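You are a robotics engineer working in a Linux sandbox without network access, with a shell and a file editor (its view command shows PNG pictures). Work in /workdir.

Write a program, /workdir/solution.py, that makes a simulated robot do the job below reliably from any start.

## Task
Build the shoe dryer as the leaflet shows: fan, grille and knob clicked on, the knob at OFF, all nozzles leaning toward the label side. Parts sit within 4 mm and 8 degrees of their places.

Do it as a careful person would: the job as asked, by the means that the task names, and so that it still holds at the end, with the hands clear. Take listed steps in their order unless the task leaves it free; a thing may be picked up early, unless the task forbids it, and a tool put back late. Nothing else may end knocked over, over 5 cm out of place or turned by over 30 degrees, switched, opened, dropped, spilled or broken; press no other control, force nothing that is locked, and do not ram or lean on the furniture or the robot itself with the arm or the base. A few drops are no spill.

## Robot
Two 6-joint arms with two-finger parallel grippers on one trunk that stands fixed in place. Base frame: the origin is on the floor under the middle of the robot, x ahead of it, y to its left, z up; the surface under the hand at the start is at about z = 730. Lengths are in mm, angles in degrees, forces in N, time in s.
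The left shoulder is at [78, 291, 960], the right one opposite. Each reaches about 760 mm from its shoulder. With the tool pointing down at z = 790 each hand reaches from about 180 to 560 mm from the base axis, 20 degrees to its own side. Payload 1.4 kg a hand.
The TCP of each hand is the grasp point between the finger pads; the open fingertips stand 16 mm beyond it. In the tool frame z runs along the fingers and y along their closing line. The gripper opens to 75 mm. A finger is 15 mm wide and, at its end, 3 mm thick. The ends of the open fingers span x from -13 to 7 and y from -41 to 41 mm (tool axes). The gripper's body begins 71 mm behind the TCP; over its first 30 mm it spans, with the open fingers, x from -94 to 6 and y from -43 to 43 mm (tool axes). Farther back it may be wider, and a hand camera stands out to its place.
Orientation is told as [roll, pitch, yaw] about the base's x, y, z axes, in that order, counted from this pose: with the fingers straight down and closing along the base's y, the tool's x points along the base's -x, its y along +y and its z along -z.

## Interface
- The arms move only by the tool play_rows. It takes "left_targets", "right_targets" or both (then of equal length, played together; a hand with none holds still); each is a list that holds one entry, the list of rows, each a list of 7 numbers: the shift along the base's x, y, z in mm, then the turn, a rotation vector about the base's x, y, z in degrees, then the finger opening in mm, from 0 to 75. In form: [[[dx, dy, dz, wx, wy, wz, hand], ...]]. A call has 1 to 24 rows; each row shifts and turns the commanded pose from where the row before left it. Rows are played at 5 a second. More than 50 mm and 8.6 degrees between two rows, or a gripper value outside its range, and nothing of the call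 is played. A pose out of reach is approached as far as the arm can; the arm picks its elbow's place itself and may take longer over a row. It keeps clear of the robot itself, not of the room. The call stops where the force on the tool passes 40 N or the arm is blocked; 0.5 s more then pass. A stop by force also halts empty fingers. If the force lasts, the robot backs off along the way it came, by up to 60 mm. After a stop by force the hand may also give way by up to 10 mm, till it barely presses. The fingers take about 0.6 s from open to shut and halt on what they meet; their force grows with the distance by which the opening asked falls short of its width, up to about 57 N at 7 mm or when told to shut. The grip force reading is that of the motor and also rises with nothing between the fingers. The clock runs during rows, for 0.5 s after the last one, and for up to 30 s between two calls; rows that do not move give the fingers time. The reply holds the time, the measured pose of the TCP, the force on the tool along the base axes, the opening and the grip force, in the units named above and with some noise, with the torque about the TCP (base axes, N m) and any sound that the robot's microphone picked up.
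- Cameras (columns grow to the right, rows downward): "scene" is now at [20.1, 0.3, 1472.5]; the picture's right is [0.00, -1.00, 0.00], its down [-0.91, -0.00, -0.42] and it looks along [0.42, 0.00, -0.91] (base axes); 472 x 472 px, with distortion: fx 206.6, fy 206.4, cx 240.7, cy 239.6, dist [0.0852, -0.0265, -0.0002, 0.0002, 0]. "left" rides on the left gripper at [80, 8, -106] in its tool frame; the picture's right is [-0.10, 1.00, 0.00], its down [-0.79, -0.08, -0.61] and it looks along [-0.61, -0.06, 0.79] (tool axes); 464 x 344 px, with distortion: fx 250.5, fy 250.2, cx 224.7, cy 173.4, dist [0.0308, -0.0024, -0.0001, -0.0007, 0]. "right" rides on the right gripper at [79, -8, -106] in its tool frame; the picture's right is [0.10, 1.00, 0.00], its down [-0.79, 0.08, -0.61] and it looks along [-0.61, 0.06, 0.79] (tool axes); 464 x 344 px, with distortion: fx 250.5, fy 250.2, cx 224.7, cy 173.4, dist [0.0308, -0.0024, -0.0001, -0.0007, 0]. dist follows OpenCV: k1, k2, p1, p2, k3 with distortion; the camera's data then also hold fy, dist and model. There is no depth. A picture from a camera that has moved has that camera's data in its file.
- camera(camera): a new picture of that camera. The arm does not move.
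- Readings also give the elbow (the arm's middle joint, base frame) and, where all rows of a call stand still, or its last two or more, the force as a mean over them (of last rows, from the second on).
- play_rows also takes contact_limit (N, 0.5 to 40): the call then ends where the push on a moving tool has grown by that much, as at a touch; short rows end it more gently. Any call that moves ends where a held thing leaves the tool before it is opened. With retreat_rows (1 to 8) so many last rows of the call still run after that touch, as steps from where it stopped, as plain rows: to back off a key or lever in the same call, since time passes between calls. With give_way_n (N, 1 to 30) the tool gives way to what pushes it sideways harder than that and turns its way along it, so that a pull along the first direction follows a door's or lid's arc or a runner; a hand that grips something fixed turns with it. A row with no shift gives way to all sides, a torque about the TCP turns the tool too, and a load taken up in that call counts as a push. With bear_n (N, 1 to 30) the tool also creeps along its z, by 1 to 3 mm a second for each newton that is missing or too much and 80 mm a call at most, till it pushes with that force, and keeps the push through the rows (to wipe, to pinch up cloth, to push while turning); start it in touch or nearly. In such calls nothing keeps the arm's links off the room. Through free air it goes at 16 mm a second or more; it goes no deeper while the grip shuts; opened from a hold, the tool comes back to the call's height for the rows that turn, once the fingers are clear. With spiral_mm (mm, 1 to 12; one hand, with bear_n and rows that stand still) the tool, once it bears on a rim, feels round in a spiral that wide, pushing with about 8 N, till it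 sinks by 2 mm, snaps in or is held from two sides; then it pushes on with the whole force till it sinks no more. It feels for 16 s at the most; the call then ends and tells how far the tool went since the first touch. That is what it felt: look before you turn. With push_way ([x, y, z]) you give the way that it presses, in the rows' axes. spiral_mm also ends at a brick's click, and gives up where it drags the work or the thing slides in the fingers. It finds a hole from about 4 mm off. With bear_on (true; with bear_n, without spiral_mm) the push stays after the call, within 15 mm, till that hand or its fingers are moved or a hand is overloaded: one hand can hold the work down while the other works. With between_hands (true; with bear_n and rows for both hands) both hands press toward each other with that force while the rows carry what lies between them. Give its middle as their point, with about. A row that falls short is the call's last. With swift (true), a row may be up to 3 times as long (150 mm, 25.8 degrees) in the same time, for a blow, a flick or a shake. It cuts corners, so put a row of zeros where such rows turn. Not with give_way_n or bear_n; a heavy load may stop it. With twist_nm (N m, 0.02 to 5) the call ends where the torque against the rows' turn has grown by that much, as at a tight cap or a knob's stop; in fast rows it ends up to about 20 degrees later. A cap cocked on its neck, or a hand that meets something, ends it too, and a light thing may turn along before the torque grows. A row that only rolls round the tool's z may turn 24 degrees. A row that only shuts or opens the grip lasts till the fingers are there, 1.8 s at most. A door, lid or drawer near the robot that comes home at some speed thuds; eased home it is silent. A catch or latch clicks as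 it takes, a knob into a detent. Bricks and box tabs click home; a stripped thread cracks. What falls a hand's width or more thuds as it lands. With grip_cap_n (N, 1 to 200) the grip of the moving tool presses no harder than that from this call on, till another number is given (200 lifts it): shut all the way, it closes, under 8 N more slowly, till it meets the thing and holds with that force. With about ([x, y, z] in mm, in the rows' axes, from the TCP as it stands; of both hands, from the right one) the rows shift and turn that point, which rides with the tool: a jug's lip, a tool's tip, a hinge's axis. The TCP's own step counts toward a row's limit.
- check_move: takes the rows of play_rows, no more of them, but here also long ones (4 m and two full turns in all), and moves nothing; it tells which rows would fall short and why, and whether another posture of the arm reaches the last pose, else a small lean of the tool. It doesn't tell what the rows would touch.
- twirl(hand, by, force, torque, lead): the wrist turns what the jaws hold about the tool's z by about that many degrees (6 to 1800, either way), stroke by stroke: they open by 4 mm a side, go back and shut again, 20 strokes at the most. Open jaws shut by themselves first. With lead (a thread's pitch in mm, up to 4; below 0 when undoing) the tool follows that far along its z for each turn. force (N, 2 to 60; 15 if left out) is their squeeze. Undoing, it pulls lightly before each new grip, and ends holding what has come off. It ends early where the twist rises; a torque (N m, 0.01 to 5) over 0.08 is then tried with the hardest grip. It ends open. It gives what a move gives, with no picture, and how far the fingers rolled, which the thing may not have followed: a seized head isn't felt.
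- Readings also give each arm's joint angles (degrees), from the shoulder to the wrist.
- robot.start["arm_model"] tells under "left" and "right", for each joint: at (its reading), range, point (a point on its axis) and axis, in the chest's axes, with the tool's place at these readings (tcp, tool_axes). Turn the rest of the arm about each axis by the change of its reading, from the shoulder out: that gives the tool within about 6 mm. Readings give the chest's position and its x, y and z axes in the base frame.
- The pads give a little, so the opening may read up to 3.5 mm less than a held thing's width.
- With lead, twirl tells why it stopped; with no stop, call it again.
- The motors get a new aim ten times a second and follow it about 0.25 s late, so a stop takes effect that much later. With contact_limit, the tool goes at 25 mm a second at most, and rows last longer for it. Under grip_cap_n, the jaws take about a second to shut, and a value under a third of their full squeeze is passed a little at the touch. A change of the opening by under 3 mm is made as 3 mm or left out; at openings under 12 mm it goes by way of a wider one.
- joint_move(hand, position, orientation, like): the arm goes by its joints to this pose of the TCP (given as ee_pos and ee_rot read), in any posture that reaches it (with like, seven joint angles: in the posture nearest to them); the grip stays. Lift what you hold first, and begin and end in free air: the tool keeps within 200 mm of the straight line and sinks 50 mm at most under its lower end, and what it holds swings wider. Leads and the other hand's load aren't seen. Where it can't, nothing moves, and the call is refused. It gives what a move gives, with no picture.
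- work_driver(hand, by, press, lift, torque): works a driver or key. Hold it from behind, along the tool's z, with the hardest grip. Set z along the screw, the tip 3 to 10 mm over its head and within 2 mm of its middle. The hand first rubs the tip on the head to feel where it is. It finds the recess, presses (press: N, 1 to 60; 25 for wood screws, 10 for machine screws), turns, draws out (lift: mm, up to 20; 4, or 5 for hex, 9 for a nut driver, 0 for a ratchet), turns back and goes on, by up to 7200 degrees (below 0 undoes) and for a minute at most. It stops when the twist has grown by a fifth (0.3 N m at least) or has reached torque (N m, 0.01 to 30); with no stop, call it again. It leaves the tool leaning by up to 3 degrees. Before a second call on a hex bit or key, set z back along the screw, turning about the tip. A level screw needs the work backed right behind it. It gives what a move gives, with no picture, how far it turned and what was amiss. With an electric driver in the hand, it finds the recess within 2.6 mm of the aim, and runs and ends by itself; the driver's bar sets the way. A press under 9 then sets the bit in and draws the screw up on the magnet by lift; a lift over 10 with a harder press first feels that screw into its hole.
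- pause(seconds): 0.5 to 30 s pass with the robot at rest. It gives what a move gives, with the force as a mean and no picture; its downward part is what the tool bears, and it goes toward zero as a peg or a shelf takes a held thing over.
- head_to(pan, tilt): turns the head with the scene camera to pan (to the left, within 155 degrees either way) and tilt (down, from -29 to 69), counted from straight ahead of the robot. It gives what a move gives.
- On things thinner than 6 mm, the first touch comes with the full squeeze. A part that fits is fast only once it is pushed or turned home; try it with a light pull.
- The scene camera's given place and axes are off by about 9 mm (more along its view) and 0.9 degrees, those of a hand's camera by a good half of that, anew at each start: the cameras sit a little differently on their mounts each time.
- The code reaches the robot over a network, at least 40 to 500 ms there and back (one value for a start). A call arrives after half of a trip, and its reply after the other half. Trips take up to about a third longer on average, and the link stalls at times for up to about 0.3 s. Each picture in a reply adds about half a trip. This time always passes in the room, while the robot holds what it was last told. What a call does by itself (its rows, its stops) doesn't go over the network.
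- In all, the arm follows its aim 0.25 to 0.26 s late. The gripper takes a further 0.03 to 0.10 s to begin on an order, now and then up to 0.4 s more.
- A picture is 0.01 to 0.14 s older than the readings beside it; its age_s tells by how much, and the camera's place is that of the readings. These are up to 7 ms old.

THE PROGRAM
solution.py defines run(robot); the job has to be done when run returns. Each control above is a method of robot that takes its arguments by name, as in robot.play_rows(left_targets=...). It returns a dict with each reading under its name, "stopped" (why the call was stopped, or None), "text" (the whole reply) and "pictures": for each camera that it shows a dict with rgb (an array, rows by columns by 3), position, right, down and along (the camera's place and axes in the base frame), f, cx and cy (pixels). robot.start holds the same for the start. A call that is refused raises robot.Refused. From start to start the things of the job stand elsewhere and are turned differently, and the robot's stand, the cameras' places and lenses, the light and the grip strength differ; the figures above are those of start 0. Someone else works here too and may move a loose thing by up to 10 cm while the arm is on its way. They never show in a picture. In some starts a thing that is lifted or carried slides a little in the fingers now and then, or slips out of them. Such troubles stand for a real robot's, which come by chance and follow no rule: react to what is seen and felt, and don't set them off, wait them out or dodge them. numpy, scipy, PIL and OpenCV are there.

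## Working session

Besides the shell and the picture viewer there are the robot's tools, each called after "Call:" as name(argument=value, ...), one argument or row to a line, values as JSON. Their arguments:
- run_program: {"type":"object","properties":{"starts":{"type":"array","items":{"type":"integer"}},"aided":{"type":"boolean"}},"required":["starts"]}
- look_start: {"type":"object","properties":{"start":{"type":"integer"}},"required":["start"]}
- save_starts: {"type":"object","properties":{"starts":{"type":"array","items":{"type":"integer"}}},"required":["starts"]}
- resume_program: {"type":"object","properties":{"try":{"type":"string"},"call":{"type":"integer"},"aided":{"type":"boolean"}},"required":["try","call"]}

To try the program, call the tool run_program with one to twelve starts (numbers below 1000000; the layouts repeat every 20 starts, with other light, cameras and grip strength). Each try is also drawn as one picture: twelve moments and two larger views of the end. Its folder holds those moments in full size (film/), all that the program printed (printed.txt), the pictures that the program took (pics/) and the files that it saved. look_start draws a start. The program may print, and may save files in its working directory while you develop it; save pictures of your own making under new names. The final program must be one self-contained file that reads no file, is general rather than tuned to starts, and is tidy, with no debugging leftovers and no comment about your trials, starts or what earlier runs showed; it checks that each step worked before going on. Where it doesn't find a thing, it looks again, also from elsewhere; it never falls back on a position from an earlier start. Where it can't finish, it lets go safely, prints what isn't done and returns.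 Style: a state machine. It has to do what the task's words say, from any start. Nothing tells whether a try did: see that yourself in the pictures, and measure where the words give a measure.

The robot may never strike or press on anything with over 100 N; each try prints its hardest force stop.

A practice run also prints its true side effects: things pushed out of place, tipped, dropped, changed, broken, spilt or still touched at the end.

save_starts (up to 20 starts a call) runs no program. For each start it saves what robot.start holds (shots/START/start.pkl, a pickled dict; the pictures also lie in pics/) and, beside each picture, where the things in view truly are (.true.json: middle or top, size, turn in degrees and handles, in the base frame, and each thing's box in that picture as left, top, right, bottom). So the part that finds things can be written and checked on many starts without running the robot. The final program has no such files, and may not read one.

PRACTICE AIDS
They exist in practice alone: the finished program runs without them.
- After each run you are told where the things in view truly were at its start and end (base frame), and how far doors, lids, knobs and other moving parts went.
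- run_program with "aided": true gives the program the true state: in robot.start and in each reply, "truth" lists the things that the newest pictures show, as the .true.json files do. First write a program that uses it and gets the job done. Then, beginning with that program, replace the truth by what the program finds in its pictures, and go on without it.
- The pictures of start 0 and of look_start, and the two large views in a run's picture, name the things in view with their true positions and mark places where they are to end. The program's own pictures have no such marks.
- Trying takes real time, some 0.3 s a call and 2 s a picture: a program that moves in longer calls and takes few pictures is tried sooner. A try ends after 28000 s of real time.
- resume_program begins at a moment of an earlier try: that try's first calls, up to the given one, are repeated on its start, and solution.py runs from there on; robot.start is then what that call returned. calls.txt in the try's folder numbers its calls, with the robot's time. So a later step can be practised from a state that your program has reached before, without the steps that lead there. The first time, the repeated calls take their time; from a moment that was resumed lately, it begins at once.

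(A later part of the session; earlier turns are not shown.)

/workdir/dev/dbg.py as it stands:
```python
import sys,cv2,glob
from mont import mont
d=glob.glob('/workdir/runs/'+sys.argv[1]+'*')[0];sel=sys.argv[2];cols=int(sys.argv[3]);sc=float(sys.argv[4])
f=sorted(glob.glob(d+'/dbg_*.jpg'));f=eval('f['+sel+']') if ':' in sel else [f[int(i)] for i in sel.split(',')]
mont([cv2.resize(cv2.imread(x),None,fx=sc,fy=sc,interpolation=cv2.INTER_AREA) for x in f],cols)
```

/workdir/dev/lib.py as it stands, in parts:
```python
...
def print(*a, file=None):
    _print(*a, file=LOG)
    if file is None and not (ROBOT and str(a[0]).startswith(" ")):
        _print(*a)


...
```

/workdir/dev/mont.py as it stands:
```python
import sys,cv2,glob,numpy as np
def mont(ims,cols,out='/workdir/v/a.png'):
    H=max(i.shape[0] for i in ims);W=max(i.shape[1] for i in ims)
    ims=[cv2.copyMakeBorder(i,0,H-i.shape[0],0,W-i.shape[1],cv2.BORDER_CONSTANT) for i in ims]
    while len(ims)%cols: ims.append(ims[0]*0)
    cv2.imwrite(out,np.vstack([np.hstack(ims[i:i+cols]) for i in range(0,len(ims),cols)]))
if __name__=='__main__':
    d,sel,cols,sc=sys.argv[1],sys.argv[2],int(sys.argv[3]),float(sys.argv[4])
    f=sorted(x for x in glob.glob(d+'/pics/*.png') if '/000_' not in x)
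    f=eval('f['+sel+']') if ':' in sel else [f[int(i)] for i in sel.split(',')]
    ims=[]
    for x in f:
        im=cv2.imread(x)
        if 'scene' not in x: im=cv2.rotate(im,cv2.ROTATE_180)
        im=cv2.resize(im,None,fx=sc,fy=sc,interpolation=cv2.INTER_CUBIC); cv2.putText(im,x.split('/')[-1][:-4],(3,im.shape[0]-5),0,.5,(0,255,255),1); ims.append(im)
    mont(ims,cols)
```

```bash
cd /workdir && n=$(grep -n "small nozzle \[" runs/045_start25/log.txt | head -1 | cut -d: -f1); sed -n "$n,700p" runs/045_start25/log.txt | grep -v creep | cut -c1-220; sed -n 660,668p runs/045_start38/log.txt | cut -c1-200; cat dev/t48.py; python3 - <<'E'
import cv2,numpy as np
a=[cv2.imread(f'/workdir/runs/045_start{s}/film.png') for s in (25,38)]
print(a[0].shape)
E
ls runs/045_start25/film runs/045_start25/pics | tail -30 | tr '\n' ' '
```

```text
    small nozzle [0.9] [498. 244. 771.]
    small nozzle [0.9] [ 497. -306.  753.]
    filter [0.92] [331. 224. 747.]
144 CHOOSE 265.3
   fan [(1.2, [('left', [504.0, 180.0, 740.0], 25), ('left', [504.0, -10.0, 769.0], 25)])]
145 PICK 265.3
    refit fan True 38 0.76 [-0.3  0.5  0.2  0.3 -0.2 -0. ] -0.09
    shot 000 fan
    refit fan True 40 0.78 [ 0.1  0.2 -0.  -0.  -0.2  0. ] -0.06
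    shot 001 fan
    before [ 0.2  0.1 -1.1  0.1 -0.1  0.1]
    width 10.6 11.8 [-2.   0.2 -1.6  0.3  0.4  0.1]
    hold [(23, 49), (25, 48), (35, 49)] [-2.7 -0.1  1.2  0.6  2.1  0.6] -0.08
162 CARRY 314.8
   carry [(1.0, [('left', [504.0, -10.0, 769.0], 27), ('left', [504.0, -10.0, 769.0], 27)])]
162 INSERT 314.8
    hold [(27, 49), (26, 50), (25, 48)] [0.1 0.  0.  0.  0.1 0. ] 0.01
    base [(True, 'base', 254, 0.89, 1.02, 2.64)]
    seen 252 0.88 [-0.1  0.   0.2  0.  -0.  -0. ]
    shot 002 hover
      order 38.7 [0 0 0] [ 1.3 -1.4 41.9] [0.3 0.6 1.2] 
      order 34.7 [0 0 0] [-0.6  0.2 35.9] [ 1.3 -0.3  0.3] 
      order 34.7 [0 0 0] [-0.6  0.1 35.8] [0.2 1.5 1.1] 
      order 34.7 [0 0 0] [-0.7  0.1 35.8] [-1.   0.9  0.3] 
      order 34.7 [0 0 0] [-0.2  0.4 34.9] [-2.7  2.   0.2] 
    seen 272 0.88 [-0.1  0.2  0.1  0.1  0.  -0. ]
    shot 003 hover
    servo [-0.2  0.2 35. ]
      order 30.8 [0 0 0] [ 0.8  0.1 31.8] [-2.3  1.7  1.2] 
      order 26.8 [0 0 0] [ 0.8 -0.9 29.5] [ 1.  -0.5  0.6] 
      order 22.8 [0 0 0] [ 0.4 -0.5 25.4] [0.  0.5 0.4] 
      order 18.8 [0 0 0] [-0.5  0.3 20.8] [ 0.5 -0.5 -0.1] 
      order 16.1 [0 0 0] [-0.3 -0.  18.3] [ 0.6 -0.8  0.6] 
    seen 279 0.78 [-0.   0.4 -0.1  0.  -0.  -0. ]
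    shot 004 hover
    servo [-0.4 -0.2 18.4]
      order 13.2 [0 0 0] [ 0.1 -0.1 15.8] [ 0.2 -1.   0.6] 
      order 10.2 [0 0 0] [ 0.1 -0.3 12.9] [-1.   0.2  0.3] 
      order 7.2 [0 0 0] [-0.3 -0.2 10.2] [-1.9  1.   0.2] 
      order 4.2 [0 0 0] [-0.4 -1.1  7. ] [ 3.8 -3.2 -0.4] 
      order 1.2 [0 0 0] [-0.1 -0.2  4.5] [-0.9 -0.6  0.6] 
      order -1.8 [0 0 0] [ 0.1 -0.6  1. ] [ 0.3 -0.9  0.2] 
      order -4.8 [0 0 0] [ 0.3 -0.7  0.6] [0.5 0.2 2.6] 
      order 0.6 [ 0.  0. -3.] [-0.2 -0.6  0. ] [-0.3 -0.7  2.6] 
      order 0.0 [ 0.  0. -5.] [ 0.2  1.  -0.9] [-4.1  1.9  5. ] 
      order -0.9 [ 0.  0. -9.] [-1.2 -0.2 -2.2] [ 1.9 -0.9  9.6] 
      order -2.2 [  0.   0. -13.] [-2.6  0.7 -3.7] [-1.   0.9 12.6] 
      order -3.7 [  0.   0. -17.] [-3.3  1.  -5.7] [ 0.3 -0.2 16.8] snap
   try (0, 0) True [-3.3  1.  -5.7] 17.0
      order -5.7 [ -0.   -0.  -11.7] [-1.4  0.  -4.4] [-1.3  0.  11.9] 
      order -4.4 [-0.  -0.  -6.3] [-0.6 -1.3 -2.5] [ 1.4 -0.9  6.1] 
      order -2.9 [-0. -0. -1.] [ 0.1 -1.5 -1.2] [-0.1 -0.2  2.7] 
205 CHECK 370.7
205 CHOOSE 370.7
   filter [(1.8, [('left', [331.0, 224.0, 739.0], 20), ('left', [504.0, -10.0, 800.0], 20)])]
208 PICK 376.0
    refit filter True 62 0.98 [-1.2 -0.2  0.4 -0.   0.3 -0.1] 0.07
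    shot 005 filter
    refit filter True 73 0.92 [ 0.1  0.2  0.1 -0.  -0.1  0.1] -0.01
    shot 006 filter
    before [ 0.2 -0.  -0.6 -0.   0.1  0.6]
    width 42.9 44.8 [ 0.7  0.2 -0.2 -0.   0.   0.4]
    hold [(58, 68), (60, 69)] [ 0.2 -0.1 -0.4 -0.2  0.  -0.1] 0.06
228 CARRY 399.1
   carry [(1.6, [('left', [504.0, -11.0, 800.0], 20), ('left', [504.0, -11.0, 800.0], 20)])]
228 INSERT 399.1
    hold [(57, 67)] [ 0.1 -0.  -0.  -0.   0.2 -0. ] 0.07
    base [(True, 'base', 285, 0.92, 0.99, 2.93)]
    seen 283 0.92 [ 0.  -0.1  0.1  0.1  0.   0. ]
    shot 007 hover
      order 9.9 [0 0 0] [ 0.4 -0.5 10.4] [ 0.6  0.4 -0.5] 
      order 8.8 [0 0 0] [ 0.4 -0.9 10. ] [1.1 0.2 0.6] 
      order 8.2 [0 0 0] [-1.3  0.6  5.8] [-0.3  0.7  0.8] 
      order 11.2 [0 0 0] [-0.2  0.   8.8] [-1.7  1.3 -1.3] 
    seen 269 0.94 [0.2 0.7 0.6 0.1 0.  0. ]
    shot 008 hover
    servo [-0.4 -0.8  8.3]
      order 10.7 [0 0 0] [-0.4 -0.8  8.3] [-1.3  0.6 -0.1] 
      order 10.7 [0 0 0] [ 0.5 -0.2  8.7] [-2.8  1.2 -0.1] 
      order 10.7 [0 0 0] [ 0.6 -0.   8.8] [-1.   1.2  0.4] 
      order 10.7 [0 0 0] [-0.   0.1  7.7] [-1.2  0.1  0.2] 
    seen 269 0.95 [0.7 1.3 0.5 0.1 0.  0.1]
    shot 009 hover
    servo [-0.4 -0.4  7.8]
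      order 7.8 [0 0 0] [0.3 0.4 6.8] [ 6.6 -4.8  0.5] 
      order 4.8 [0 0 0] [-1.7 -0.6  3.6] [ 2.2 -1.5  0.7] 
      order 1.8 [0 0 0] [-0.9 -0.3  1.5] [ 0.5 -0.2 -0.4] 
      order -1.2 [0 0 0] [-0.7 -0.4  0.2] [ 2.9 -0.9  2.4] 
      order 0.2 [ 0.  0. -3.] [-0.9  0.  -0.3] [ 3.4 -1.5  5.5] 
      order -0.3 [ 0.  0. -5.] [-1.6 -0.1 -1.4] [-1.9  2.6  4.7] 
   try (0, 0) True [-1.6 -0.1 -1.4] 5.0
      order -1.4 [-0. -0. -1.] [-0.4  0.4 -0.2] [-1.8 -0.1  0.9] 
261 CHECK 438.5
    refit filter True 37 1.0 [-0.5  0.2 -0.2  0.2 -0.1  0. ] 0.25
    shot 010 filter
   seated filter [-0.6 -0.7  0.1] [0.  0.5 0. ]
   seated filter [-0.6 -0.7  0.1] [0.  0.5 0. ]
262 CHOOSE 438.5
   grille [(2.2, [('left', [389.0, -97.0, 740.0], 20), ('left', [505.0, -10.0, 800.0], 20)])]
265 PICK 444.0
    refit grille True 82 0.83 [-0.   0.7  0.3 -0.  -0.5 -0.1] -0.05
    shot 011 grille
    refit grille True 96 0.78 [ 0.6  0.3 -0.2 -0.2 -0.2 -0.1] -0.11
    shot 012 grille
    before [ 0.3  0.1 -1.3  0.3 -0.3 -0.2]
    width 55.8 57 [-0.7  1.1 -1.   0.4 -0.2 -0.2]
    hold [(73, 92), (74, 91)] [-0.2  0.1  0.  -0.2 -0.6  0. ] -0.28
283 CARRY 466.0
   carry [(1.5, [('left', [505.0, -10.0, 800.0], 19), ('left', [505.0, -10.0, 800.0], 19)])]
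283 INSERT 466.0
    hold [(80, 91)] [ 0.  -0.1  0.3  0.3  0.2 -0.1] -0.41
    base [(True, 'base', 269, 0.89, 2.37, 2.39)]
    seen 272 0.89 [ 0.   0.1  0.  -0.   0.   0. ]
    shot 013 hover
      order 18.7 [0 0 0] [ 0.8 -0.5 21.7] [-2.8  2.1 -0.7] 
      order 14.7 [0 0 0] [ 1.9 -1.2 21. ] [ 0.9 -0.7  0.7] 
      order 10.7 [0 0 0] [-1.   0.5 14.5] [ 0.7 -1.1  0.4] 
      order 8.1 [0 0 0] [ 0.4  0.2 14.6] [-0.7 -0.1 -0.4] 
      order 5.3 [0 0 0] [ 0.2 -0.3 12.3] [-0.6  0.4  0.6] 
    seen 245 0.79 [-0.7 -0.1 -0.  -0.  -0.  -0.1]
    shot 014 hover
    servo [ 0.9 -0.1 12.3]
      order 4.8 [0 0 0] [ 0.2  0.2 10.2] [0.7 0.7 0.6] 
    seen 249 0.81 [-0.5 -0.4  0.2 -0.  -0.  -0.1]
    shot 015 hover
    servo [ 0.   0.5 10. ]
      order 1.6 [0 0 0] [-0.8  0.9  7.9] [-0.4 -0.3  0.1] 
      order -1.4 [0 0 0] [0.1 0.4 5.3] [0.1 0.  0.7] 
      order -4.4 [0 0 0] [-0.1  0.3  3.8] [ 1.1 -0.6  0.9] 
      order -7.4 [0 0 0] [-0.1  0.3  3.6] [ 1.8 -0.9  3.3] 
      order 3.6 [ 2.5 -1.7 -2. ] [ 1.3 -0.7  3.7] [ 0.2 -0.1  0.4] 
      order 3.7 [ 3.3 -2.2 -3. ] [ 1.5 -0.6  3.3] [-5.1  2.8  0.4] 
      order 3.3 [ 2.1 -1.4 -3. ] [-2.1  1.5  1.5] [-1.7  1.1  1.2] 
      order 1.5 [ 0.  0. -5.] [-3.2  1.9  0.4] [ 1.3 -1.3  5.9] 
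      order 0.4 [ 0.  0. -9.] [-3.7  2.2 -0.7] [ 0.2 -0.9  7.4] 
      order -0.7 [  0.   0. -13.] [-4.5  2.  -2.4] [-3.   2.4 11.3] 
      order -2.4 [  0.   0. -17.] [-4.8  2.5 -3.6] [-2.6  1.5 15.8] 
      order -3.6 [  0.   0. -21.] [-6.1  2.8 -5.3] [ 1.6 -0.9 20. ] snap
   try (180, 1.8) True [-6.1  2.8 -5.3] 21.0
      order -5.3 [ -0.   -0.  -14.3] [-4.9  2.8 -3.9] [-2.7  1.  12.7] 
      order -3.9 [-0.  -0.  -7.7] [-3.7  2.6 -2. ] [ 0.8 -1.   8. ] 
      order -2.4 [-0. -0. -1.] [-3.2  1.9 -0.7] [-1.7  1.2  0.6] 
322 CHECK 518.8
    refit grille True 81 0.84 [ 0.  -0.4 -0.2  0.2 -1.  -0. ] -0.22
    shot 016 grille
   seated grille [ 0.4 -0.1 -0.2] [1.  0.2 0. ]
   seated grille [ 0.4 -0.1 -0.2] [1.  0.2 0. ]
323 CHOOSE 518.8
   knob [(1.6, [('right', [430.0, -186.0, 740.0], 20), ('right', [502.0, -87.0, 800.0], 20)])]
326 PICK 524.3
    refit knob True 45 0.97 [ 0.2  0.2 -0.3  0.2 -1.  -0.4] -0.19
    shot 017 knob
    line 1.7 5.6 -4.6
    refit knob True 53 0.67 [ 0.2  0.1 -0.  -0.1 -0.6 -0. ] -0.13
    shot 018 knob
    line 1.3 4.7 -5.2
    before [ 0.4 -0.1 -0.4  0.2 -0.2 -0. ]
    width 25.7 26.6 [ 0.2  0.5 -0.3  0.2 -0.   0.1]
    hold [(35, 37)] [-0.5  0.   0.1 -0.  -0.4  0. ] -0.29
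    line 0.97 7.1 -7.0
346 CARRY 546.5
   carry [(0.6, [('right', [502.0, -87.0, 800.0], 19), ('right', [502.0, -87.0, 800.0], 19)])]
346 INSERT 546.5
    hold [(31, 37), (30, 37)] [-0.1  0.   0.1  0.   0.1 -0. ] -0.32
    line 0.94 7.8 -8.3
    base [(True, 'base', 254, 0.94, 1.28, 2.69)]
    seen 251 0.95 [-0.1  0.   0.   0.  -0.   0. ]
    shot 019 hover
      order 14.5 [0 0 0] [ 0.6  1.2 16.2] [ 1.  -0.1  0.6] 
      order 12.8 [0 0 0] [-1.4 -0.6 13. ] [1.5 0.  0. ] 
      order 12.8 [0 0 0] [-1.  -0.6 13.2] [-2.  -0.1 -0.5] 
      order 12.8 [0 0 0] [ 0.9  0.7 12.7] [-2.7 -1.4 -1.5] 
      order 12.8 [0 0 0] [ 0.9  0.5 12.8] [0.2 1.1 0.9] 
    seen 235 0.99 [ 0.4 -1.5  0.3  0.  -0.1 -0.2]
    shot 020 hover
    servo [ 0.4  2.1 12.6]
      order 12.6 [0 0 0] [-0.6  1.1 11.5] [1.1 1.5 0.3] 
      order 15.6 [0 0 0] [-0.9 -0.7 11.5] [ 0.7  0.7 -0.5] 
      order 18.6 [0 0 0] [-2.4 -1.2 12.2] [-0.8 -0.2 -0.6] 
      order 21.6 [0 0 0] [ 1.5  0.9 19.5] [-2.2  0.6 -0.8] 
      order 17.6 [0 0 0] [ 0.9 -0.2 16.4] [3.3 1.9 0.2] 
    seen 241 0.98 [ 0.9 -1.9  0.3  0.  -0.1 -0.3]
    shot 021 hover
    servo [ 0.4  0.2 16.3]
      order 14.6 [0 0 0] [ 1.1  0.6 15.3] [1.  0.6 1.1] 
      order 11.6 [0 0 0] [ 1.1  0.4 13.8] [-0.1  0.9  0.7] 
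      order 8.6 [0 0 0] [ 1.9  0.9 11.4] [-0.4  0.7  0.4] 
      order 5.6 [0 0 0] [1.8 1.  8. ] [ 0.3 -0.4  1.4] 
      order 2.6 [0 0 0] [1.4 1.1 5.2] [0.2 1.3 1.3] 
      order -0.4 [0 0 0] [1.4 1.2 1.5] [-0.3  0.5  1.4] 
      order -3.4 [0 0 0] [1.4 1.2 0.3] [0.5 0.5 1.3] 
      order -6.4 [0 0 0] [1.8 1.2 0.1] [-0.4 -0.2  1.7] 
      order 0.1 [ 0.  0. -3.] [ 1.3  1.  -0.2] [-3.4 -0.3  2.7] 
      order -0.2 [ 0.  0. -5.] [ 1.2  1.3 -0.3] [ 0.1 -0.2  5. ] 
      order -0.3 [ 0.  0. -9.] [ 0.6  1.1 -1.7] [-1.8 -0.5  9. ] 
      order -1.7 [  0.   0. -13.] [-0.   1.1 -2.6] [-0.9 -0.2 12.8] 
      order -2.6 [  0.   0. -17.] [-0.9  1.3 -4.2] [ 2.   0.8 17.6] snap
   try (0, 0) True [-0.9  1.3 -4.2] 17.0
      order -4.2 [ -0.   -0.  -11.7] [ 0.1  0.4 -3.7] [ 0.8  1.1 13.9] 
      order -3.7 [-0.  -0.  -6.3] [ 0.5  0.9 -2.3] [-1.9 -0.4  6.6] 
      order -2.3 [-0. -0. -1.] [ 1.2  1.4 -1.3] [-3.  -0.9  0.7] 
392 CHECK 602.3
    refit knob True 44 0.99 [ 0.1 -0.1 -0.2 -0.7  1.  -0.1] -0.19
    shot 022 knob
    line 1.9 6.0 -2.6
   seated knob [-0.   0.2 -0.2] [-1.1 -0.6  3.3]
   seated knob [-0.   0.2 -0.2] [-1.1 -0.6  3.3]
393 CHOOSE 602.3
   long tube [(1.5, [('right', [366.0, -390.0, 740.0], 30), ('right', [590.0, -97.0, 784.0], 30)])]
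396 PICK 607.7
    refit long tube True 159 0.93 [-1.2  0.1  0.2 -0.   0.3 -0.6] 0.04
    shot 023 long tube
    refit long tube True 139 0.94 [-0.2  0.1  0.   0.1  0.2 -0. ] 0.12
    shot 024 long tube
    before [ 0.2 -0.3 -0.4  0.2  0.1 -0.6]
    width 41.9 43.8 [ 0.2 -0.2 -0.4  0.2  0.1 -0.6]
    hold [(68, 75)] [ 0.   0.  -0.3  0.3  0.1  0.3] 0.12
416 CARRY 629.4
   carry [(0.8, [('right', [590.0, -97.0, 784.0], 31), ('right', [590.0, -97.0, 784.0], 31)])]
416 INSERT 629.4
    hold [(45, 74), (47, 76), (47, 75)] [-0.1  0.  -0.2  0.1 -0.2 -0. ] 0.17
    base [(True, 'base', 132, 0.92, 1.41, 2.83)]
    seen 135 0.92 [-0.1  0.1  0.2 -0.1  0.1 -0. ]
    shot 025 hover
      order 20.5 [0 0 0] [-0.5 -0.5 20.7] [-0.4 -0.2 -0.1] 
      order 20.3 [0 0 0] [-0.5 -0.6 20.6] [ 0.8  0.6 -0.2] 
      order 20.2 [0 0 0] [-0.1  0.7 19.4] [-8.  -4.8 -1.9] 
      order 20.2 [0 0 0] [ 0.2 -0.2 19.6] [-2.  -0.3 -1.4] 
    seen 140 0.93 [-0.2  0.2 -0.2 -0.1  0.1 -0.1]
    shot 026 hover
    servo [ 0.3 -0.3 20. ]
      order 17.6 [0 0 0] [ 0.9  0.3 17.6] [1.8 0.  1.3] 
      order 14.6 [0 0 0] [ 1.   0.1 15.4] [3.8 1.6 1.1] 
      order 11.6 [0 0 0] [ 0.8  0.  12.6] [0.9 0.5 0.2] 
      order 8.6 [0 0 0] [ 0.8  0.  10. ] [-0.9  0.6  0.6] 
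      order 5.6 [0 0 0] [0.9 0.2 6.9] [0.9 0.2 0.4] 
      order 2.6 [0 0 0] [0.9 0.3 4.6] [0.9 1.2 0.8] 
      order -0.4 [0 0 0] [0.7 0.1 1.5] [0.1 0.5 0.1] 
      order -3.4 [0 0 0] [0.7 0.4 0.2] [1.8 0.3 2.6] 
      order 0.2 [ 0.  0. -3.] [ 0.2  0.2 -0.6] [-3.5 -1.5  1.1] 
      order -0.6 [ 0.  0. -5.] [-0.5  0.9 -0.9] [4.5 2.1 5.1] 
      order -0.9 [ 0.  0. -8.] [-1.5  1.3 -2.3] [-6.9 -4.1  6.9] 
      order -2.3 [  0.   0. -11.] [-1.5  0.5 -3. ] [-2.2 -1.1 10.2] 
   try (0, 0) True [-1.5  0.5 -3. ] 11.0
      order -3.0 [-0. -0. -6.] [-0.7  0.4 -1.4] [2.6 1.1 7.6] 
      order -1.5 [-0. -0. -1.] [ 0.6  0.2 -0.1] [-2.6 -1.7  0.2] 
449 CHECK 673.9
    refit long tube True 131 0.82 [-0.2 -0.   0.3  0.1 -0.  -0.3] -0.07
    shot 027 long tube
   seated long tube [-0.4  0.6  0. ] [-0.2 -0.2 -0.6]
   seated long tube [-0.4  0.6  0. ] [-0.2 -0.2 -0.6]
450 CHOOSE 673.9
   long tube [(2.2, [('left', [660.0, 207.0, 730.0], 50), ('left', [587.0, 14.0, 784.0], 50)])]
453 PICK 679.8
    refit long tube True 146 0.88 [ 0.6  1.8  0.7  0.1 -0.4 -0.1] -0.11
    shot 028 long tube
    refit long tube True 125 0.82 [ 0.3  0.1 -0.   0.  -0.  -0. ] -0.06
    shot 029 long tube
    before [ 0.3 -0.3  1.  -0.1 -0.4  0. ]
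    width 41.9 43.8 [ 0.1 -0.3  0.9 -0.1 -0.3  0.1]
    hold [(68, 68)] [-0.  -0.   0.3 -0.1  0.   0. ] -0.13
477 CARRY 707.2
   carry [(1.0, [('left', [587.0, 14.0, 784.0], 50), ('left', [587.0, 14.0, 784.0], 50)])]
477 INSERT 707.2
    hold [(62, 68)] [-0. -0. -0. -0. -0. -0.] -0.01
    base [(True, 'base', 93, 0.97, 0.53, 3.61)]
    seen 95 0.96 [ 0.1  0.1 -0.   0.  -0.2  0. ]
    shot 030 hover
      order 20.5 [0 0 0] [ 0.4 -0.1 21.5] [-0.4  0.   0.1] 
    seen 110 0.72 [ 0.4  0.9  0.   0.  -0.  -0. ]
    shot 031 hover
    servo [ 0.1 -0.9 21.4]
      order 19.5 [0 0 0] [-0.9  0.1 18.2] [-3.8  2.6  0.1] 
      order 22.5 [0 0 0] [ 0.3 -0.6 20.8] [-2.2  1.4 -0.1] 
      order 22.2 [0 0 0] [ 0.2 -0.7 21.2] [ 1.2  0.1 -1.8] 
      order 21.6 [0 0 0] [-0.1  0.  20. ] [0.8 0.5 0.8] 
    seen 109 0.71 [ 0.8  1.5  0.1  0.  -0.   0.1]
    shot 032 hover
    servo [-0.5 -0.5 19.9]
      order 21.5 [0 0 0] [-0.1  0.3 19.7] [ 0.7 -0.7  0.3] 
    seen 107 0.7 [ 1.2  2.   0.   0.1 -0.   0.2]
    shot 033 hover
    servo [-0.5 -0.3 19.8]
      order 18.6 [0 0 0] [-0.7 -0.7 19.1] [ 1.  -1.8  0. ] 
      order 15.6 [0 0 0] [-1.  -0.5 16. ] [-1.2  1.3 -0.4] 
      order 12.6 [0 0 0] [-0.3 -0.8 14.5] [ 0.1  0.1 -0.1] 
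      order 9.6 [0 0 0] [-0.1 -0.9 11.8] [ 0.6 -0.5  0.1] 
      order 6.6 [0 0 0] [-0.4 -0.3  7.9] [-0.4 -0.7 -0.3] 
      order 3.6 [0 0 0] [-0.3 -0.5  5. ] [ 0.1 -0.1 -0.4] 
      order 0.6 [0 0 0] [-0.  -0.8  2.8] [ 0.3 -0.7  0.4] 
      order -2.4 [0 0 0] [ 0.  -0.9  0.2] [ 0.3 -1.2 -0.2] 
      order -5.4 [0 0 0] [ 0.4 -0.5 -0.1] [ 0.9 -0.7  1.6] 
      order -8.4 [0 0 0] [ 0.5 -0.6 -0.4] [-1.   0.1  2.5] 
      order -0.4 [ 0.  0. -3.] [-0.3  0.1 -1.1] [-1.7  1.7  2.3] 
      order -1.1 [ 0.  0. -5.] [-0.8  0.1 -1.7] [-2.   1.2  4.5] 
      order -1.7 [ 0.  0. -8.] [-1.7 -0.1 -3.1] [ 0.  -0.4  8. ] 
      order -3.1 [  0.   0. -11.] [-3.1  0.3 -4.6] [-0.6 -0.1 10.7] 
   try (0, 0) True [-3.1  0.3 -4.6] 11.0
      order -4.6 [-0. -0. -6.] [-1.1 -0.1 -2.4] [-0.5 -0.7  7.2] 
      order -3.1 [-0. -0. -1.] [ 0.5 -0.2 -0.7] [-4.6  2.4  2.3] 
517 CHECK 757.9
    refit long tube True 115 0.96 [-0.2 -2.4  0.9 -0.1  0.1 -0.3] -0.03
    shot 034 long tube
   seated long tube [0.8 1.1 0.3] [ 0.4 -0.  -0.3]
   seated long tube [0.8 1.1 0.3] [ 0.4 -0.  -0.3]
518 CHOOSE 757.9
   short tube [(0.4, [('right', [578.0, -233.0, 740.0], 20), ('right', [505.0, -151.0, 784.0], 20)])]
521 PICK 763.6
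    refit short tube True 102 0.78 [-0.3 -0.   0.6 -0.2 -0.2 -0.1] -0.04
    shot 035 short tube
    refit short tube True 125 0.77 [ 0.  -1.1  0.3 -0.2 -0.3 -0.1] -0.15
    shot 036 short tube
    before [ 0.7 -1.1  0.5 -0.2  0.2 -0.1]
    width 32.3 34.0 [ 0.6 -0.9  0.4 -0.2  0.3 -0.1]
    hold [(11, 80), (70, 82)] [ 3.  -0.1  4.5 -0.3 -0.5  0.1] -0.15
544 CARRY 789.0
   carry [(0.0, [('right', [506.0, -151.0, 784.0], 19), ('right', [506.0, -151.0, 784.0], 19)])]
544 INSERT 789.0
    hold [(63, 82), (65, 82)] [ 0.  -0.  -0.2  0.  -0.2 -0. ] -0.3
    base [(True, 'base', 113, 1.0, 2.37, 1.86)]
    seen 113 0.99 [-0.2  0.1  0.4 -0.1  0.   0. ]
    shot 037 hover
      order 20.5 [0 0 0] [-0.6  0.6 21.3] [-1.6 -0.6  0.2] 
      order 19.7 [0 0 0] [-0.6  0.6 21.4] [-2.6 -0.5  1.4] 
      order 18.8 [0 0 0] [-0.2 -0.3 20.2] [-1.4 -0.5 -0.6] 
    seen 128 0.98 [ 0.5 -1.9 -0.3  0.  -0.1 -0.2]
    shot 038 hover
    servo [-0.9  1.7 20.9]
      order 19.0 [0 0 0] [-1.   0.5 20.1] [-2.6 -0.6  1.1] 
      order 19.0 [0 0 0] [ 0.6  0.1 19.8] [-1.1  0.   0.6] 
      order 19.0 [0 0 0] [ 0.8  0.3 19.8] [-0.9 -0.1  0.8] 
      order 19.0 [0 0 0] [ 0.   0.1 19. ] [1.  0.2 0.1] 
    seen 127 0.98 [ 0.6 -1.7  0.1  0.  -0.1 -0.2]
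    shot 039 hover
    servo [-0.1 -0.1 18.6]
      order 15.6 [0 0 0] [ 0.1 -0.1 16.3] [0.2 0.7 0.5] 
      order 12.6 [0 0 0] [-0.2 -0.1 14.6] [ 0.1 -0.2  0. ] 
      order 9.6 [0 0 0] [-0.5 -0.4 11.5] [ 0.6 -0.3  0.3] 
      order 6.6 [0 0 0] [-0.2 -0.3  8.9] [-0.1  0.3  0.4] 
      order 3.6 [0 0 0] [-0.1 -0.1  5.6] [0.6 1.  0.2] 
      order 0.6 [0 0 0] [-0.4 -0.4  3.4] [0.5 0.3 0.6] 
      order -2.4 [0 0 0] [-0.2 -0.1  1.3] [-0.3 -0.7  2. ] 
      order -5.4 [0 0 0] [-0.2 -0.4  1.1] [-0.2  0.5  3.1] 
      order -8.4 [0 0 0] [-0.1 -0.2  0.9] [0.7 0.9 4.3] 
      order 0.9 [ 0.  0. -3.] [-0.7 -0.1  0.8] [-0.9 -0.4  3.9] 
      order 0.8 [ 0.  0. -5.] [-1.  -0.1  0.6] [-2.2  0.   5. ] 
      order 0.6 [ 0.  0. -8.] [-1.4  0.4  0.2] [-0.8  0.2  7.7] 
      order 0.2 [  0.   0. -11.] [-1.7  0.2 -0.3] [-1.4  0.6 10.8] 
   try (0, 0) True [-1.7  0.2 -0.3] 11.0
      order -0.3 [-0. -0. -6.] [-0.8 -0.2  0.2] [-0.7  0.4  7.9] 
      order 0.2 [-0. -0. -1.] [-0.5  0.1  1.5] [3.2 1.8 2.4] 
582 CHECK 835.4
    refit short tube True 76 0.95 [ 0.1  1.3 -0.2 -0.2 -0.6  0.5] -0.17
    shot 040 short tube
   seated short tube [ 0.1 -0.1  1.4] [ 0.6 -0.2  0.9]
   seated short tube [ 0.1 -0.1  1.4] [ 0.6 -0.2  0.9]
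583 CHOOSE 835.4
   short tube [(0.4, [('left', [607.0, 288.0, 740.0], 20), ('left', [500.0, 65.0, 784.0], 20)])]
586 PICK 840.1
    refit short tube True 101 0.92 [-0.3 -0.6  0.9  0.2  0.2 -0.1] -0.11
    shot 041 short tube
    refit short tube True 123 0.93 [-0.3  0.5  0.2 -0.  -0.1 -0.1] -0.16
    shot 042 short tube
    before [ 0.4  0.1 -0.7  0.5  0.2  0.3]
    width 25.4 26.9 [ 0.2 -0.2 -0.2  0.5  0.2  0.2]
    hold [(48, 61), (48, 61)] [-0.   0.  -0.1 -0.1 -0.6 -0.3] -0.25
605 CARRY 860.8
   carry [(0.2, [('left', [501.0, 65.0, 784.0], 20), ('left', [501.0, 65.0, 784.0], 20)])]
605 INSERT 860.8
    hold [(40, 62), (40, 62)] [ 0.   0.1  0.  -0.2 -0.1  0.1] -0.17
    base [(True, 'base', 149, 0.98, 0.76, 2.25)]
    seen 150 0.98 [ 0.   0.2  0.4 -0.2  0.2 -0. ]
    shot 043 hover
      order 20.5 [0 0 0] [-0.  -0.9 21.8] [-2.4  1.4 -0.5] 
      order 19.2 [0 0 0] [ 0.1 -0.9 21.8] [-1.8  1.   0.1] 
      order 18.0 [0 0 0] [ 0.7 -0.6 21.5] [-0.1 -0.8  1. ] 
      order 17.0 [0 0 0] [-1.1  0.6 17.3] [ 0.2 -1.2 -0.3] 
      order 20.0 [0 0 0] [-1.3  0.5 18.6] [-1.6  1.1 -0.4] 
    seen 187 0.94 [ 0.7  1.6  0.5 -0.1 -0.   0.1]
    shot 044 hover
    servo [-2.  -0.9 18.5]
      order 22.8 [0 0 0] [ 1.2 -1.8 24.2] [0.  0.4 0. ] 
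      order 19.1 [0 0 0] [-0.6  0.2 19.4] [ 1.  -0.6  1.2] 
      order 19.1 [0 0 0] [-0.6  0.3 19.3] [-1.   1.  -0.2] 
      order 19.1 [0 0 0] [ 0.8 -0.4 19.9] [-2.1  0.2 -1.3] 
      order 19.1 [0 0 0] [-0.1  0.5 18.8] [ 2.3 -1.7  0.4] 
    seen 183 0.93 [ 1.1  2.1  0.6  0.  -0.1  0.2]
    shot 045 hover
    servo [-0.5 -0.  18.6]
      order 16.0 [0 0 0] [-1.3  0.2 14.9] [ 2.2 -1.  -0.1] 
      order 13.0 [0 0 0] [-0.   0.1 14.5] [-0.4  0.4  1.5] 
      order 10.0 [0 0 0] [-0.4  0.1 12.6] [-0.7 -0.7  0. ] 
      order 7.0 [0 0 0] [-0.5  0.3  9.7] [ 0.1 -0.2  1.1] 
      order 4.0 [0 0 0] [-0.5  0.2  6.7] [ 0.7 -0.2  0.2] 
      order 1.0 [0 0 0] [-0.6  0.2  3.8] [ 0.3 -0.3  1.1] 
      order -2.0 [0 0 0] [-0.5  0.3  1. ] [ 0.2 -0.5  1.4] 
      order -5.0 [0 0 0] [-0.4  0.1 -0.1] [-0.3  0.1  2.1] 
      order -8.0 [0 0 0] [-0.4 -0.  -0.2] [ 3.2 -0.7  3.3] 
      order -0.2 [ 0.  0. -3.] [-1.  -0.3 -0.5] [-2.6  1.9  2.3] 
      order -0.5 [ 0.  0. -5.] [-1.2  0.  -0.4] [0.2 0.  6.3] 
      order -0.4 [ 0.  0. -8.] [-0.7  0.9 -1. ] [ 4.4 -1.9  7.9] 
      order -1.0 [  0.   0. -11.] [-1.2  0.8 -1.9] [ 1.  -1.3 11.3] 
   try (0, 0) True [-1.2  0.8 -1.9] 11.0
      order -1.9 [-0. -0. -6.] [-1.1  0.1 -0.9] [ 0.5 -1.2  7.2] 
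      order -0.9 [-0. -0. -1.] [-0.6  0.   0.2] [ 0.9 -0.5  2.2] 
647 CHECK 911.5
    refit short tube True 75 0.68 [ 0.9  0.4 -0.3  0.9 -0.2  0.1] -0.2
    shot 046 short tube
   seated short tube [-1.2  1.   0.5] [-0.1  0.4  0. ]
   seated short tube [-1.2  1.   0.5] [-0.1  0.4  0. ]
648 CHOOSE 911.5
   small nozzle [None, (25.2, [('right', [496.0, -274.0, 751.0], 28), ('right', [373.0, -111.0, 740.0], 47), ('right', [373.0, -111.0, 740.0], 10), ('right', [506.0, -150.0, 845.0], 10)])]
651 PICK 917.2
    refit small nozzle True 44 0.98 [-0.   0.8  0.1 -0.1 -0.8 -0.6] -0.0
    shot 047 small nozzle
    refit small nozzle True 31 0.76 [ 0.  -0.2  0.1  0.2  0.1  0.1] 0.05
    shot 048 small nozzle
    before [ 0.2  0.3  0.1 -0.1  0.1  0.4]
    width 24.1 29.9 [-4.5  1.5 -3.1 -0.2  1.1  0.6]
PICK: the fingers did not close on the small nozzle
670 RECOVER 951.5
670 FIND 951.5
  targets [[497, -306, 753], [495, -325, 752]]
    in seat small nozzle 0.0 [ 2.6 -2.2  0.6 -1.3  0.6  0.9]
    small nozzle [0.87] [ 497. -307.  755.]
687 CHOOSE 983.4
   small nozzle [None, (28.4, [('right', [495.0, -274.0, 752.0], 28), ('right', [373.0, -110.0, 740.0], 47), ('right', [373.0, -110.0, 740.0], 10), ('right', [506.0, -150.0, 845.0], 10)])]
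688 PICK 983.4
    refit small nozzle True 55 0.98 [ 0.7  0.2 -0.1  0.5 -0.5  0.4] -0.14
    shot 049 small nozzle
    refit small nozzle True 61 0.88 [ 0.   0.1 -0.3  0.2  0.   0.1] -0.28
    shot 050 small nozzle
    before [-0.1  0.7 -0.7  0.1  0.4 -0.4]
    width 24.1 29.9 [-3.7 -0.3 -1.9 -0.2  1.1 -0.3]
PICK: the fingers did not close on the small nozzle
707 RECOVER 1023.4
707 FIND 1023.4
  targets [[498, -307, 754], [500, -325, 752]]
    in seat small nozzle 0.0 [ 1.7 -1.1  0.7  0.   0.3 -0.9]
    small nozzle [0.85] [ 499. -305.  753.]
724 CHOOSE 1054.9
   small nozzle [None, (33.9, [('right', [494.0, -273.0, 752.0], 30), ('right', [373.0, -110.0, 740.0], 47), ('right', [373.0, -110.0, 740.0], 10), ('right', [506.0, -150.0, 845.0], 10)])]
725 PICK 1054.9
    refit small nozzle True 70 0.91 [ 0.5 -0.3 -0.6 -0.5 -2.1  0.1] 0.02
    shot 051 small nozzle
    refit small nozzle True 85 0.87 [-0.2  0.1 -0.1  0.1 -0.1  0.1] -0.13
    shot 052 small nozzle
    before [-0.1  0.8  0.3  0.1  0.4 -0.6]
    width 23.8 29.9 [-3.3 -0.4 -3.3  0.   1.3 -0.4]
PICK: the fingers did not close on the small nozzle
744 RECOVER 1103.8
744 FIND 1103.8
  targets [[499, -305, 753], [500, -285, 752], [505, -340, 752]]
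    in seat small nozzle 0.0 [0.9 2.8 0.5 2.5 1.1 1.3]
   seated short tube [-1.2 -0.4  0.8] [0.3 0.2 0.1]
   seated short tube [-1.2 -0.4  0.8] [0.3 0.2 0.1]
678 CHOOSE 978.0
   small nozzle [(8.2, [('right', [459.0, -295.0, 740.0], 0), ('right', [311.0, -241.0, 740.0], 0), ('right', [311.0, -241.0, 740.0], 0), ('right', [448.0, -184.0, 845.0], 0)])]
681 PICK 984.3
    refit small nozzle False 88 0.05 [-19.5  -0.8  -0.2  -0.    1.1  -2.2] 0.07
    shot 053 small nozzle
PICK: the small nozzle is not where it was
685 RECOVER 991.6
from t36 import *
import lib,collections
def why(w,p,goal,depth):
    r=Route(w,p,goal,depth,None,(),True)
    print('  ',p.kind.name,p.centre.round(),'up',p.T[2,:3].round(2),'z',p.T[:3,2].round(2),'goal',goal[:3,3].round(),len(r.grips))
    if r.leg: print('   ok',round(r.leg.cost,1),r.chain);return
    sp=p.kind.spare_grips()
    for place,name in ((0,'src'),(1,'goal')):
        P=r.places[place];print('    ',name,'spare',len(r._spare_grips(P).tools),'finite',np.isfinite(r.costs[place]).sum(),'tested',(np.isfinite(r.costs[place])&r.tested[place]).sum())
        for side in SIDE:
            T=P@sp.tools;ok=np.flatnonzero((w.rig.reach(side,T)[1]>3)&(T[:,2,2]<.1))[:1500]
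            if not len(ok): continue
            g=p.kind.usable(sp.only(ok));T=P@g.tools
            if not len(T): print('       ',side,len(ok),'none usable');continue
            gaps=np.array([w.clearance(side,t,g.widths+10,r.solids) for t in (T,T@BACK_OFF)]);m=np.minimum(gaps[0],gaps[1]-5.5)
            print('       ',side,len(ok),'usable',len(T),'free',(m>.5).sum())
            for i in np.argsort(-m)[:2]:
                tools=np.array([T[i],T[i]@BACK_OFF]);op=g.widths[i]+10
                own=[(round(float(w.clearance(side,tools,op,[s]).min()),1),s[0] if isinstance(s[0],str) else s[0].kind.name) for s in r.solids];fl=round(float(w.clearance(side,tools,op,[]).min()),1)
                print('          ',round(m[i],1),T[i,:3,2].round(2),T[i,:3,1].round(2),gaps[:,i].round(1),'lift room',w.rig.reach(side,shifted(T[i],(25+depth*place)*UP))[1].round(),'floor',fl,[o for o in sorted(set(own)) if o[0]<min(fl,6)][:2])
if __name__=='__main__':
  for a in sys.argv[1:]:
    if '/' in a:
        job=lib.load('/workdir/runs/'+a);w=job.world;B=job.rig.place('base');seat=next(s for s in job.seats if s.part is None)
        for p in w.parts:
            if p.kind is seat.kind and p.fitted is None: why(w,p,B@seat.T,seat.depth) if p.T is not None else print('lost')
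        continue
    a,kind=a.split(':');w=fake(int(a));B=w.rig.place('base');print('layout',a)
    for step in leaflet_steps():
        for seat in step:
            c=[p for p in w.parts if p.kind is seat.kind and p.fitted is None]
            if not c: continue
            p=min(c,key=lambda p:abs(p.centre[1]-(B@seat.T)[1,3]))
            if kind in p.kind.name: why(w,p,B@seat.T,seat.depth)
            p.T=B@seat.T;p.fitted=seat.T
(1000, 1280, 3)
899_right.json 899_right.png 924_right.json 924_right.png 927_scene.json 927_scene.png 928_scene.json 928_scene.png 933_right.json 933_right.png 936_right.json 936_right.png 939_right.json 939_right.png 942_scene.json 942_scene.png 943_scene.json 943_scene.png 944_scene.json 944_scene.png 949_right.json 949_right.png 952_right.json 952_right.png 955_right.json 955_right.png 958_scene.json 958_scene.png 959_scene.json 959_scene.png 
```

```bash
cd /workdir/dev && python3 t48.py 045_start25/state873.pkl 045_start38/state820.pkl 2>&1 | cut -c1-200; cd .. && python3 dev/dbg.py 045_start25 47,48,51,52 2 0.9 && cp v/a.png v/b.png && python3 - <<'E'
import cv2,numpy as np,glob
ims=[]
for s,ns in ((25,(936,939)),(38,None)):
    fs=sorted(glob.glob(f'/workdir/runs/045_start{s}/pics/*right.png'),key=lambda f:int(f.split('/')[-1].split('_')[0]))[-3:]
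    ims.append(np.hstack([cv2.resize(cv2.rotate(cv2.imread(f),cv2.ROTATE_180),None,fx=1.4,fy=1.4) for f in fs]))
cv2.imwrite('/workdir/v/a.png',np.vstack(ims))
E
```

```text
   small nozzle [ 506. -305.  756.] up [-0.99  0.13  0.01] z [ 0.51 -0.86  0.01] goal [ 506. -150.  845.] 436
     src spare 60 finite 57 tested 40
        left 156 usable 129 free 0
           -22.6 [ 0.87 -0.42 -0.26] [-0.32 -0.06 -0.95] [-22.6 -15.1] lift room 3.0 floor -15.0 [(-22.6, 'board'), (-19.5, 'base')]
           -23.4 [ 0.87 -0.43 -0.24] [-0.29 -0.06 -0.95] [-23.4 -16.8] lift room 5.0 floor -15.9 [(-23.4, 'board'), (-20.6, 'base')]
        right 1500 usable 721 free 80
           11.3 [ 0.15  0.26 -0.95] [-0.94  0.34 -0.05] [11.3 22.3] lift room 43.0 floor 21.3 []
           11.1 [ 0.25  0.28 -0.93] [-0.93  0.35 -0.14] [11.1 17.7] lift room 43.0 floor 21.1 []
     goal spare 120 finite 219 tested 219
        left 1500 usable 717 free 527
           28.7 [1.   0.02 0.03] [-0.02  1.    0.  ] [28.7 42.7] lift room 23.0 floor 52.7 []
           28.4 [ 0.92  0.03 -0.4 ] [-0.04  1.   -0.03] [28.4 55.5] lift room 24.0 floor 60.0 []
        right 1500 usable 601 free 545
           29.8 [ 0.25  0.07 -0.97] [0.04 1.   0.08] [29.8 53.5] lift room 23.0 floor 60.0 []
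           29.7 [ 0.13 -0.13 -0.98] [-0.14  0.98 -0.14] [29.7 52.7] lift room -3.0 floor 60.0 []
   small nozzle [ 526. -339.  759.] up [ 0.   -0.76 -0.66] z [ 0.14  0.74 -0.66] goal [ 448. -185.  845.] 518
     src spare 60 finite 99 tested 50
        right 1500 usable 1185 free 337
           17.1 [-0.05  0.01 -1.  ] [-0.97  0.23  0.05] [17.1 55.1] lift room 24.0 floor 27.1 []
           16.1 [-0.03  0.02 -1.  ] [ 0.98 -0.21 -0.03] [16.1 54.1] lift room 27.0 floor 26.1 []
     goal spare 120 finite 252 tested 47
        left 1500 usable 671 free 436
           28.4 [ 0.92  0.01 -0.4 ] [-0.02  1.   -0.03] [28.4 48. ] lift room 17.0 floor 60.0 []
           27.3 [ 0.94  0.03 -0.33] [-0.06  1.   -0.08] [27.3 48.4] lift room 22.0 floor 60.0 []
        right 1500 usable 620 free 536
           29.9 [ 0.01 -0.16 -0.99] [-0.13  0.98 -0.16] [29.9 54.8] lift room 4.0 floor 60.0 []
           29.8 [ 0.25  0.06 -0.97] [0.06 1.   0.08] [29.8 60. ] lift room 31.0 floor 60.0 []
```

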